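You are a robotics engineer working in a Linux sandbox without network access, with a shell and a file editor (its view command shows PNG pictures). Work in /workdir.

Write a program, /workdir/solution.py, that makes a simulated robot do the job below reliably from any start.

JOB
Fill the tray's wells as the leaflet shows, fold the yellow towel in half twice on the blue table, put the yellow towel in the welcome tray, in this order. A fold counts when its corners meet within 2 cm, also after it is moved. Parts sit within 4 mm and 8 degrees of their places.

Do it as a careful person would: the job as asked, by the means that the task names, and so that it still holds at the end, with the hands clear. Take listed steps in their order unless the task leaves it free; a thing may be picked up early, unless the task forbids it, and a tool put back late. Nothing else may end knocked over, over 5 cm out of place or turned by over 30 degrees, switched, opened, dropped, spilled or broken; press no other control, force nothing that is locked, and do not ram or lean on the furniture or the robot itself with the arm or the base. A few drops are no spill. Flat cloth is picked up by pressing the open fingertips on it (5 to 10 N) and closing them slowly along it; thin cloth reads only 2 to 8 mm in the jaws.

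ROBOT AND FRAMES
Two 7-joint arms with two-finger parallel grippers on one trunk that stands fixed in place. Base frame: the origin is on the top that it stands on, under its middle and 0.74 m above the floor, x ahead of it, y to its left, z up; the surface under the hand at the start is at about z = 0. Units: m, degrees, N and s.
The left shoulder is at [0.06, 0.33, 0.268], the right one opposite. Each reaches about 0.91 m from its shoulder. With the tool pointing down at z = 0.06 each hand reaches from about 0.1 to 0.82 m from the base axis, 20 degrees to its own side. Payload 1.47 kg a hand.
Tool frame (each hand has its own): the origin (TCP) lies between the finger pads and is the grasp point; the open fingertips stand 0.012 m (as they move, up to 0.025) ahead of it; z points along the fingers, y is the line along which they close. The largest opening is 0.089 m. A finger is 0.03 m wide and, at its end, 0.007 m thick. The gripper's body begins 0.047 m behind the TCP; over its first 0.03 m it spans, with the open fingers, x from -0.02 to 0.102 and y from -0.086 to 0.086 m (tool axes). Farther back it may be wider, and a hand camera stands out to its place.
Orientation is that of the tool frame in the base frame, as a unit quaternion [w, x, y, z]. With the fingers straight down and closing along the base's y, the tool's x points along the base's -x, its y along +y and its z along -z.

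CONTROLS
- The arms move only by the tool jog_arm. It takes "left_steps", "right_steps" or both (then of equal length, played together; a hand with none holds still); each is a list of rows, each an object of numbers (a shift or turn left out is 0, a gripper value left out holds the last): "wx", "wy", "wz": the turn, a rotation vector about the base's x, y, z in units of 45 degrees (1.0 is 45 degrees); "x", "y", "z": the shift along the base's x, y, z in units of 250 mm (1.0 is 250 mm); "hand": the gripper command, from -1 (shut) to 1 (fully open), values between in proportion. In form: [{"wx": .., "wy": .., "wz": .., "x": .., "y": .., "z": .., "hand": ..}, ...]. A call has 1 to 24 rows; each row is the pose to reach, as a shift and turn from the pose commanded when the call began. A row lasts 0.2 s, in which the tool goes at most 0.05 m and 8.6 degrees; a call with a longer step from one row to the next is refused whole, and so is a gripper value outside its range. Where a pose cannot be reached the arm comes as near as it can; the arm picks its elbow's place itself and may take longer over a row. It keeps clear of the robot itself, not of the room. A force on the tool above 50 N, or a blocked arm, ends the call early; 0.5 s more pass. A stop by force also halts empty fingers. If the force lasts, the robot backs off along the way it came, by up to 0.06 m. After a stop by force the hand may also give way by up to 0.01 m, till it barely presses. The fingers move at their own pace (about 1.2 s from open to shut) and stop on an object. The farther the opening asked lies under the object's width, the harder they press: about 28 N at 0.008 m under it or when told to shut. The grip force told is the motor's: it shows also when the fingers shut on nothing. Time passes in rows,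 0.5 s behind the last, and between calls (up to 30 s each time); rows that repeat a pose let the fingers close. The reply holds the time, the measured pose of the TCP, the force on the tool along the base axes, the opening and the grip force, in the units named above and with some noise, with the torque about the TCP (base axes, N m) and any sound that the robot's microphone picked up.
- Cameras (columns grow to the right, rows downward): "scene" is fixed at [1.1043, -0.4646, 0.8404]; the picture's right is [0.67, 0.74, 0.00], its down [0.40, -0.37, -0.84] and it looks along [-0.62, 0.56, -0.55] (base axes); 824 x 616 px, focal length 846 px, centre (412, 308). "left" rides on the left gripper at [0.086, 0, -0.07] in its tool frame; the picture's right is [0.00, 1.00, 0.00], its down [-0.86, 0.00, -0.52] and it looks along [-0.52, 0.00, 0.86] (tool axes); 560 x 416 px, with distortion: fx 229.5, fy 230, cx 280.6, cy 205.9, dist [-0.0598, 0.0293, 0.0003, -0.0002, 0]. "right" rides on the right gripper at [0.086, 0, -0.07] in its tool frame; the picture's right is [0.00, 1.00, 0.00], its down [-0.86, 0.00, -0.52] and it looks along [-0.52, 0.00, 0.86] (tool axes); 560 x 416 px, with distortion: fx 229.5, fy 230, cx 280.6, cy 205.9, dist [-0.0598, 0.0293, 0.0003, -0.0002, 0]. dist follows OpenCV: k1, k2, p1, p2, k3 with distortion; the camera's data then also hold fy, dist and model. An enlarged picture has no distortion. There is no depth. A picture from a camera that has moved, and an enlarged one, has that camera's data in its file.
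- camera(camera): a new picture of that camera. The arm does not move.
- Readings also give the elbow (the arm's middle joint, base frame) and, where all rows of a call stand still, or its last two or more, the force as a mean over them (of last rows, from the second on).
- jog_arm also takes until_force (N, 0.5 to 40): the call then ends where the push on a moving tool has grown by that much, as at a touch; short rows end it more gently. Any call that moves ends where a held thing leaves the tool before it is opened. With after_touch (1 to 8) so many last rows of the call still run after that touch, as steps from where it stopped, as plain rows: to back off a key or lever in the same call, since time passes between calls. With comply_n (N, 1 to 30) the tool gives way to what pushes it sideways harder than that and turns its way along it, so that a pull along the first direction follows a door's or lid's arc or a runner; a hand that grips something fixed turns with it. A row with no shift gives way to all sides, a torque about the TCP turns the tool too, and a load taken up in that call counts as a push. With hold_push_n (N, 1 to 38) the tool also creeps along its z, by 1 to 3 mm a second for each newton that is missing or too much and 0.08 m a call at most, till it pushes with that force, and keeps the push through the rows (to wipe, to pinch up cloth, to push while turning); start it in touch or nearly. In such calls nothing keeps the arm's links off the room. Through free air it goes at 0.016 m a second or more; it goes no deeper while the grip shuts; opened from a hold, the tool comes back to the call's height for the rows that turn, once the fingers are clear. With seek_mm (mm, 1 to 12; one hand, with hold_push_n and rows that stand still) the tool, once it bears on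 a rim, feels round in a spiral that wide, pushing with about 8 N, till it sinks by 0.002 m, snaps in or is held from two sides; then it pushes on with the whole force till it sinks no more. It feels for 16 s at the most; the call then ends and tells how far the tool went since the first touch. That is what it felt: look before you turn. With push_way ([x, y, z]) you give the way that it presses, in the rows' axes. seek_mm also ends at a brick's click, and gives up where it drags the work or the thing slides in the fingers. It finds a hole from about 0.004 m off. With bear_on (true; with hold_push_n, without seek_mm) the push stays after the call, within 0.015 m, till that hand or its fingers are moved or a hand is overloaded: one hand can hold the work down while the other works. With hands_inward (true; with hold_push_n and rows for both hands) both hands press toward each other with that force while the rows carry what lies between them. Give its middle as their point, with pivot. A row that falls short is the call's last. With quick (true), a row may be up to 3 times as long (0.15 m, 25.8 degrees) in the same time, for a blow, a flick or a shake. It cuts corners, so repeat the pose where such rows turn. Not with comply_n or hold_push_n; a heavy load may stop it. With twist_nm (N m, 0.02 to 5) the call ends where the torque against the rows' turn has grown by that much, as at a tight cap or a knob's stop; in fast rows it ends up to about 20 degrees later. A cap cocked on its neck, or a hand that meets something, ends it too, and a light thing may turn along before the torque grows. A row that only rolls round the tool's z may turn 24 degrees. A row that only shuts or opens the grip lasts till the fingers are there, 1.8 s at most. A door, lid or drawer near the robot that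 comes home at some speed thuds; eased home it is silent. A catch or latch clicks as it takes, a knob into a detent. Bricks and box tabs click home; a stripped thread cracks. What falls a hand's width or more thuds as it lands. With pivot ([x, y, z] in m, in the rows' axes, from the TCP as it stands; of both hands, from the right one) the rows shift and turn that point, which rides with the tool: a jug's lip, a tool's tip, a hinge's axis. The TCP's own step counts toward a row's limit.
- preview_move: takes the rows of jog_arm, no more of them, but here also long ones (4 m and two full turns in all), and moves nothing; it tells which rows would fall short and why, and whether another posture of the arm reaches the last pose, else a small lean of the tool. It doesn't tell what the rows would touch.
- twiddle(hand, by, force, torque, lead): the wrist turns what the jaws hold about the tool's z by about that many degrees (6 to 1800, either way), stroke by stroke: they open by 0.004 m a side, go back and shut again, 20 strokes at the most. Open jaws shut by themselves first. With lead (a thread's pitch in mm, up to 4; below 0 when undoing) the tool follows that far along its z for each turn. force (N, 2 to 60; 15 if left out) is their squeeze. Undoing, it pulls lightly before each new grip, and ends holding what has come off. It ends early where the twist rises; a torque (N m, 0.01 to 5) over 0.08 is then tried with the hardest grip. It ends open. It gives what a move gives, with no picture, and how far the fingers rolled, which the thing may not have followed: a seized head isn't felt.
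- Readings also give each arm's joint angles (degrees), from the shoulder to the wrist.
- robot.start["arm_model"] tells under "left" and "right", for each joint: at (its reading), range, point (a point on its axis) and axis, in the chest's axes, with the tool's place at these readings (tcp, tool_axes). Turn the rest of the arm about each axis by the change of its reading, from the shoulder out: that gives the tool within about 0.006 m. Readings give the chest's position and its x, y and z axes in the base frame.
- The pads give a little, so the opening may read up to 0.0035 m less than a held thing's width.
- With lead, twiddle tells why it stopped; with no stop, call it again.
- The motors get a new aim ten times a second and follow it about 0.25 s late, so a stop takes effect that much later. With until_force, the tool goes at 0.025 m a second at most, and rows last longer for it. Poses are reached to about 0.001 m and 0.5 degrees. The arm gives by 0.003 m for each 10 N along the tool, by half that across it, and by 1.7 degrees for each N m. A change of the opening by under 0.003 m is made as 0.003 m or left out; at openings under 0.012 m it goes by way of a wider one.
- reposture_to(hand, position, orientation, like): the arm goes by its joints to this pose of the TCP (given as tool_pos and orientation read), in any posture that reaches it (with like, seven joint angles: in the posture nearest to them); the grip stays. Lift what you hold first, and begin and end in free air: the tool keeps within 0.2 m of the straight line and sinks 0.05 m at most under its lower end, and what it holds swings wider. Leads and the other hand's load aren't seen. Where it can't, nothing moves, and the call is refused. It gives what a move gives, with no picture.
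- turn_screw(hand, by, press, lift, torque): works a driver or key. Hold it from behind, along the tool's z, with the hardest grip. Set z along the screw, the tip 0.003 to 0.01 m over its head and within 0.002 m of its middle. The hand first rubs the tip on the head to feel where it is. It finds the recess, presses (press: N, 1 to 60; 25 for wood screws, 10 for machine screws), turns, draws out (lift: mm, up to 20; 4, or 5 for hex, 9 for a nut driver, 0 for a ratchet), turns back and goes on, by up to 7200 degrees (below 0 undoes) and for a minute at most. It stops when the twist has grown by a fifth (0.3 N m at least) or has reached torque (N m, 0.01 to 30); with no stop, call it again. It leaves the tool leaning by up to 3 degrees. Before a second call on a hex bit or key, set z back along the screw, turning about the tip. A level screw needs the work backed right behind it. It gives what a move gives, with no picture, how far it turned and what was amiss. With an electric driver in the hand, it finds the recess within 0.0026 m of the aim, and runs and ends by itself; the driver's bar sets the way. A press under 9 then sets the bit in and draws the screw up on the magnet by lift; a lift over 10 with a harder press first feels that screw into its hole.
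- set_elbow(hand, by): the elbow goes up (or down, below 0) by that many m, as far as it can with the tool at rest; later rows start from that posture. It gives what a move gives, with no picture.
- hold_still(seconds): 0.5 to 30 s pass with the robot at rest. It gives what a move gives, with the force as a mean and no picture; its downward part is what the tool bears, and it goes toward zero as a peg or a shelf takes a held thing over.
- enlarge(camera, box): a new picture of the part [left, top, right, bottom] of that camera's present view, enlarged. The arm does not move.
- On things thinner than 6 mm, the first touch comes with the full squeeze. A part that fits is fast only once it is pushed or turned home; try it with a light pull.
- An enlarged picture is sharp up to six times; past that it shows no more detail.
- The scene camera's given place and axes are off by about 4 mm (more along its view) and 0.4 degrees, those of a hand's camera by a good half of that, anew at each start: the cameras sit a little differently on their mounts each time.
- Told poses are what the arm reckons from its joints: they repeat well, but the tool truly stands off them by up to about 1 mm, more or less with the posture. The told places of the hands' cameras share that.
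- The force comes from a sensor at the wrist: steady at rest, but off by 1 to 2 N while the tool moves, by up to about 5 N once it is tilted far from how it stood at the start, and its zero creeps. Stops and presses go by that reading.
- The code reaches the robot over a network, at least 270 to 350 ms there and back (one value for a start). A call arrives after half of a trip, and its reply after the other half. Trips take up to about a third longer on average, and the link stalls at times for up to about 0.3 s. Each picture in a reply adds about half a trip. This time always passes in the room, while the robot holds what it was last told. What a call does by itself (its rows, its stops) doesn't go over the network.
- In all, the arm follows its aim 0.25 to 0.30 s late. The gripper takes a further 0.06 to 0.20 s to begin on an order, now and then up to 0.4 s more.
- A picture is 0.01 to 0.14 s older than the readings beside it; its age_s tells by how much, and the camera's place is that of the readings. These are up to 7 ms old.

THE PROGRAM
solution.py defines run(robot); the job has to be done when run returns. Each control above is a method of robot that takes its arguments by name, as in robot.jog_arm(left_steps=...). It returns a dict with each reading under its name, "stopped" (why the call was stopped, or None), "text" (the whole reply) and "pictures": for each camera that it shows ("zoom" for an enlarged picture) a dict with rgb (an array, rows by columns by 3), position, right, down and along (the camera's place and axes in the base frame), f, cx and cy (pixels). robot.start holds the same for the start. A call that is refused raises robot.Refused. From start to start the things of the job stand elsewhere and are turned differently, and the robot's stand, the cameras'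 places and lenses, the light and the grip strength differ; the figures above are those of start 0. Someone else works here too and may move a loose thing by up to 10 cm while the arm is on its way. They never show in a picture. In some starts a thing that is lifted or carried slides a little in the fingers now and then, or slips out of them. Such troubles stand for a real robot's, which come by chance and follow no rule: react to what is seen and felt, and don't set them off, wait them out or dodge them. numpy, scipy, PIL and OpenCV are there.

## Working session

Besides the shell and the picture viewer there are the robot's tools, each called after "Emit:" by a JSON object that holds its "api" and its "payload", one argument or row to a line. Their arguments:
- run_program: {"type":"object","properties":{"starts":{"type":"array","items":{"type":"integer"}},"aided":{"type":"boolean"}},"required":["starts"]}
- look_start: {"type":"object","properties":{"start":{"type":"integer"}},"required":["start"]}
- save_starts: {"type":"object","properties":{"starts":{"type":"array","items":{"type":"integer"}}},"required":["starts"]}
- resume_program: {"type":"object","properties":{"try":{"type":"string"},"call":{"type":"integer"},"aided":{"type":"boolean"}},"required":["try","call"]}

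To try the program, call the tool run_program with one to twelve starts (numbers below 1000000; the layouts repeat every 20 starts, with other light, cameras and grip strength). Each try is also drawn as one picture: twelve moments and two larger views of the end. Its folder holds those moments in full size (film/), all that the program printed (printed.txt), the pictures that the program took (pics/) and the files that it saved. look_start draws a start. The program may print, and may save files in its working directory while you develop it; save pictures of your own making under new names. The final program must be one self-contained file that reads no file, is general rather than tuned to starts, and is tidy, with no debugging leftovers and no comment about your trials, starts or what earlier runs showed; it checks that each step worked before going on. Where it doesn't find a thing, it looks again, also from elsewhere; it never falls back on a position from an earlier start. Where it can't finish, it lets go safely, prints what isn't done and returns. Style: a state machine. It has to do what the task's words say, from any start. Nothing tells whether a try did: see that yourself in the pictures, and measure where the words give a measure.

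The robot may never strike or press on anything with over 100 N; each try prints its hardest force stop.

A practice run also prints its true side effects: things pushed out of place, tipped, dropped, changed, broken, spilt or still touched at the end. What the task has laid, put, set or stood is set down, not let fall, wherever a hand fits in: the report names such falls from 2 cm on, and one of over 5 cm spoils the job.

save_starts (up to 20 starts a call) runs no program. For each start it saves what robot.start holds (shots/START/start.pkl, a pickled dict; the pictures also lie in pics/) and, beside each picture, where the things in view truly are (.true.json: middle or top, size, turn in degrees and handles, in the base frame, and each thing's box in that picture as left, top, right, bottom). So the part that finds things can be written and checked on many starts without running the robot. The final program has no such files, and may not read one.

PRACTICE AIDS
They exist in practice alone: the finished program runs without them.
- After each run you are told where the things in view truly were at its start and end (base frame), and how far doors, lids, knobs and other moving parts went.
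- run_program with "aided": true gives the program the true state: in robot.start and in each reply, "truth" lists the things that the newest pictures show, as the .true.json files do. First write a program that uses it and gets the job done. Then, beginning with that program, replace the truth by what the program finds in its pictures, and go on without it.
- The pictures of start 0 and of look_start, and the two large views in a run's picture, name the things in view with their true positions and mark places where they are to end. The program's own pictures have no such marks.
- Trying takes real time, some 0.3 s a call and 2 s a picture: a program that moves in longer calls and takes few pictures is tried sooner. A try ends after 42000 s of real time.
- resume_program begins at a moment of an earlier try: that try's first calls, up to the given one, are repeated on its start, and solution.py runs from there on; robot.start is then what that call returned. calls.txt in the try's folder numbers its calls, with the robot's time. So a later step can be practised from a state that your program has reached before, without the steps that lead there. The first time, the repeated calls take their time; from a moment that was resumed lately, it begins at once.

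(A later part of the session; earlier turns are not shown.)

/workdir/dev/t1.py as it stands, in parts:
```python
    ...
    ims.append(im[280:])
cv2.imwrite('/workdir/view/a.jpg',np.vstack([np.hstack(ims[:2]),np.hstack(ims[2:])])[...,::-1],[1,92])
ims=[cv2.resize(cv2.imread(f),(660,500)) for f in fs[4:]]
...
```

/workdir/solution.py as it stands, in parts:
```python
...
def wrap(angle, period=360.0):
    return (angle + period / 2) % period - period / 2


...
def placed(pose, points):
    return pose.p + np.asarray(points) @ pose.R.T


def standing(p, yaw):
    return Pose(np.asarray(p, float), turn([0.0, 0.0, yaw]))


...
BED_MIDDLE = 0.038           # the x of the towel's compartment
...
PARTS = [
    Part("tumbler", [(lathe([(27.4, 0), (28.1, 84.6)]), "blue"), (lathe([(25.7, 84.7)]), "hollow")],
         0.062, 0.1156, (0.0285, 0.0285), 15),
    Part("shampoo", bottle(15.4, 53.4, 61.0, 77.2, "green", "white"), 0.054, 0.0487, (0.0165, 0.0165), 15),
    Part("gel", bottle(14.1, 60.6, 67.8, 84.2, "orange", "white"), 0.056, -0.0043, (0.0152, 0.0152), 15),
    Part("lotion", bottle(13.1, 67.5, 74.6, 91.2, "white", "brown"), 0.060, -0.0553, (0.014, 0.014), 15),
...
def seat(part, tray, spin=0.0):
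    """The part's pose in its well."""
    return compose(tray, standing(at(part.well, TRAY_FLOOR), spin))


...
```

```bash
cd /workdir/dev; cat > t80.py <<'E'
from p7_towel import *
D={
65:((0.248,0.593,-104),[(0.387,0.665),(0.322,0.682),(0.27,0.695),(0.222,0.708),(0.169,0.721)],76,(0.241,0.549),[[0.342,0.454,0.02],[0.346,0.457,0.015],[0.344,0.461,0.009],[0.34,0.461,0.026]]),
66:((0.243,0.633,163),[(0.307,0.491),(0.327,0.556),(0.344,0.606),(0.358,0.655),(0.374,0.707)],163,(0.204,0.648),[[0.306,0.743,0.021],[0.31,0.739,0.016],[0.305,0.736,0.009],[0.306,0.736,0.026]]),
67:((0.258,0.707,-23),[(0.207,0.855),(0.182,0.793),(0.161,0.745),(0.141,0.698),(0.12,0.647)],157,(0.291,0.696),[[0.186,0.603,0.022],[0.181,0.609,0.018],[0.186,0.613,0.01],[0.186,0.609,0.028]]),
69:((0.269,0.603,64),[(0.119,0.561),(0.18,0.531),(0.227,0.508),(0.273,0.485),(0.321,0.461)],-117,(0.286,0.641),[[0.365,0.534,0.03],[0.365,0.533,0.009],[0.365,0.531,0.015],[0.373,0.527,0.018]]),
70:((0.309,0.491,-172),[(0.427,0.39),(0.418,0.456),(0.412,0.51),(0.404,0.56),(0.397,0.614)],8,(0.277,0.485),[[0.316,0.612,0.009],[0.321,0.61,0.03],[0.318,0.617,0.021],[0.32,0.619,0.015]]),
71:((0.277,0.673,71),[(0.133,0.614),(0.196,0.592),(0.246,0.573),(0.295,0.557),(0.346,0.539)],70,(0.285,0.708),[[0.188,0.806,0.021],[0.189,0.811,0.016],[0.193,0.807,0.009],[0.198,0.811,0.028]]),
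73:((0.267,0.703,8),[(0.147,0.804),(0.157,0.737),(0.166,0.685),(0.172,0.634),(0.179,0.579)],8,(0.298,0.718),[[0.249,0.587,0.024],[0.253,0.587,0.018],[0.254,0.587,0.01],[0.253,0.593,0.029]]),
74:((0.291,0.633,66),[(0.143,0.586),(0.204,0.558),(0.252,0.536),(0.299,0.515),(0.348,0.493)],-114,(0.312,0.675),[[0.23,0.791,0.022],[0.223,0.78,0.015],[0.228,0.778,0.009],[0.235,0.788,0.028]]),
75:((0.271,0.617,-125),[(0.426,0.636),(0.371,0.675),(0.328,0.705),(0.285,0.735),(0.239,0.765)],-125,(0.239,0.583),[[0.303,0.466,0.033],[0.304,0.464,0.009],[0.307,0.462,0.015],[0.307,0.459,0.02]]),
76:((0.244,0.663,-13),[(0.168,0.798),(0.153,0.733),(0.143,0.682),(0.131,0.631),(0.119,0.579)],-13,(0.283,0.654),[[0.37,0.765,0.021],[0.367,0.766,0.015],[0.366,0.76,0.009],[0.375,0.752,0.027]]),
77:((0.237,0.612,14),[(0.107,0.699),(0.124,0.634),(0.137,0.583),(0.15,0.534),(0.163,0.48)],15,(0.275,0.623),[[0.317,0.755,0.021],[0.311,0.761,0.016],[0.31,0.754,0.01],[0.314,0.751,0.028]]),
78:((0.267,0.591,-77),[(0.355,0.719),(0.289,0.704),(0.239,0.692),(0.188,0.68),(0.136,0.668)],103,(0.278,0.549),[[0.408,0.511,0.032],[0.406,0.516,0.009],[0.412,0.516,0.015],[0.413,0.511,0.02]])}
for n,(t,ps,sy,mid,C) in D.items():
    tray=standing([t[0],t[1],0],t[2]); C=np.array(C)*1000
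    e=[1000*np.linalg.norm(seat(p,tray).p[:2]-q) for p,q in zip(PARTS,ps)]
    d=C[:,None]-C
    print(n,'parts max %.1f'%max(e),'soap yaw %d'%abs(wrap(sy-t[2],180)),'towel off %.0f'%(1000*np.linalg.norm(placed(tray,[BED_MIDDLE,0,0])[:2]-mid)),'corners xy %.1f'%np.linalg.norm(d[...,:2],axis=2).max(),'3D %.1f'%np.linalg.norm(d,axis=2).max())
ims=[]
for n in D:
    im=cv2.imread(f'/workdir/runs/067_start{n}/film.png')[600:1000,50:590]; im=cv2.resize(im,(432,320)); cv2.putText(im,str(n),(8,30),0,1,(255,255,255),2); ims.append(im)
cv2.imwrite('/workdir/view/a.jpg',np.vstack([np.hstack(ims[k:k+4]) for k in range(0,12,4)]))
E
python3 t80.py; md5sum ../solution.py bak/solution_final1.py ../runs/067_start78/solution.py
```

```text
65 parts max 2.6 soap yaw 0 towel off 7 corners xy 7.3 3D 17.5
66 parts max 2.0 soap yaw 0 towel off 5 corners xy 7.1 3D 17.0
67 parts max 1.4 soap yaw 0 towel off 4 corners xy 10.0 3D 18.4
69 parts max 1.2 soap yaw 1 towel off 4 corners xy 10.6 3D 21.0
70 parts max 1.5 soap yaw 0 towel off 6 corners xy 9.1 3D 21.7
71 parts max 1.9 soap yaw 1 towel off 4 corners xy 11.2 3D 20.0
73 parts max 1.6 soap yaw 0 towel off 12 corners xy 7.2 3D 19.9
74 parts max 1.1 soap yaw 0 towel off 9 corners xy 14.4 3D 22.6
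75 parts max 1.6 soap yaw 0 towel off 11 corners xy 8.1 3D 24.1
76 parts max 1.7 soap yaw 0 towel off 2 corners xy 16.1 3D 21.7
77 parts max 1.1 soap yaw 1 towel off 2 corners xy 10.4 3D 18.7
78 parts max 2.2 soap yaw 0 towel off 6 corners xy 8.6 3D 23.6
aaeed0d2fe3c61d60ae818b1d886ed85  ../solution.py
aaeed0d2fe3c61d60ae818b1d886ed85  bak/solution_final1.py
aaeed0d2fe3c61d60ae818b1d886ed85  ../runs/067_start78/solution.py
```

View /workdir/view/a.jpg

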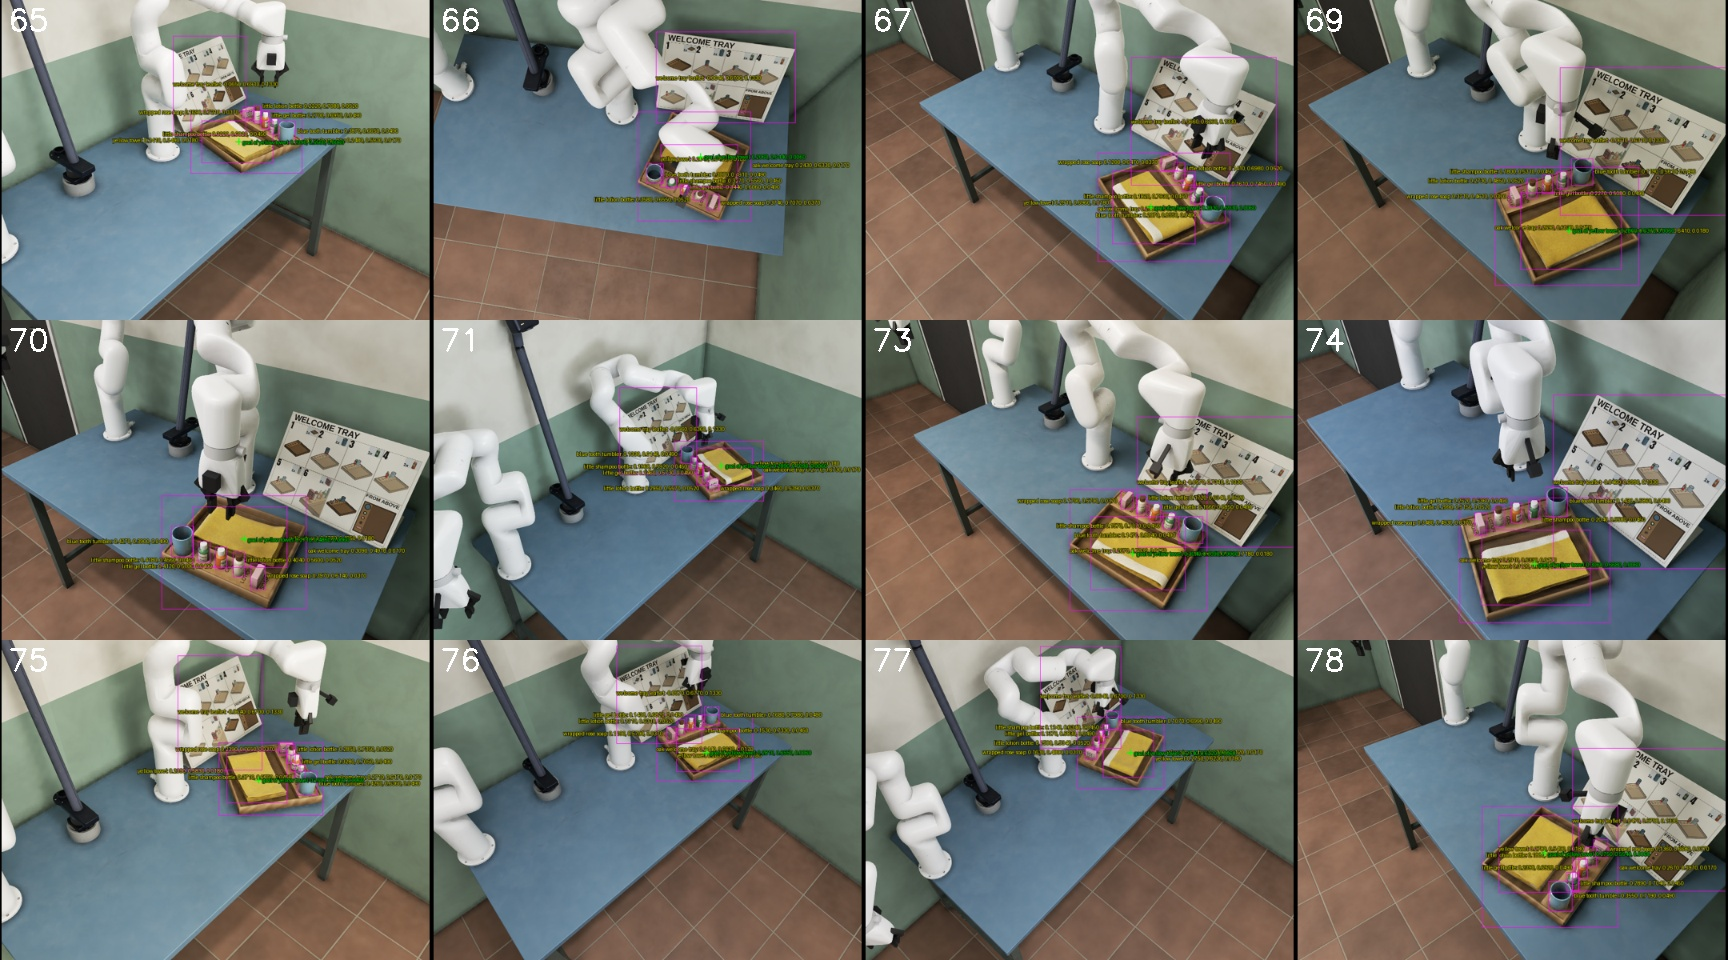

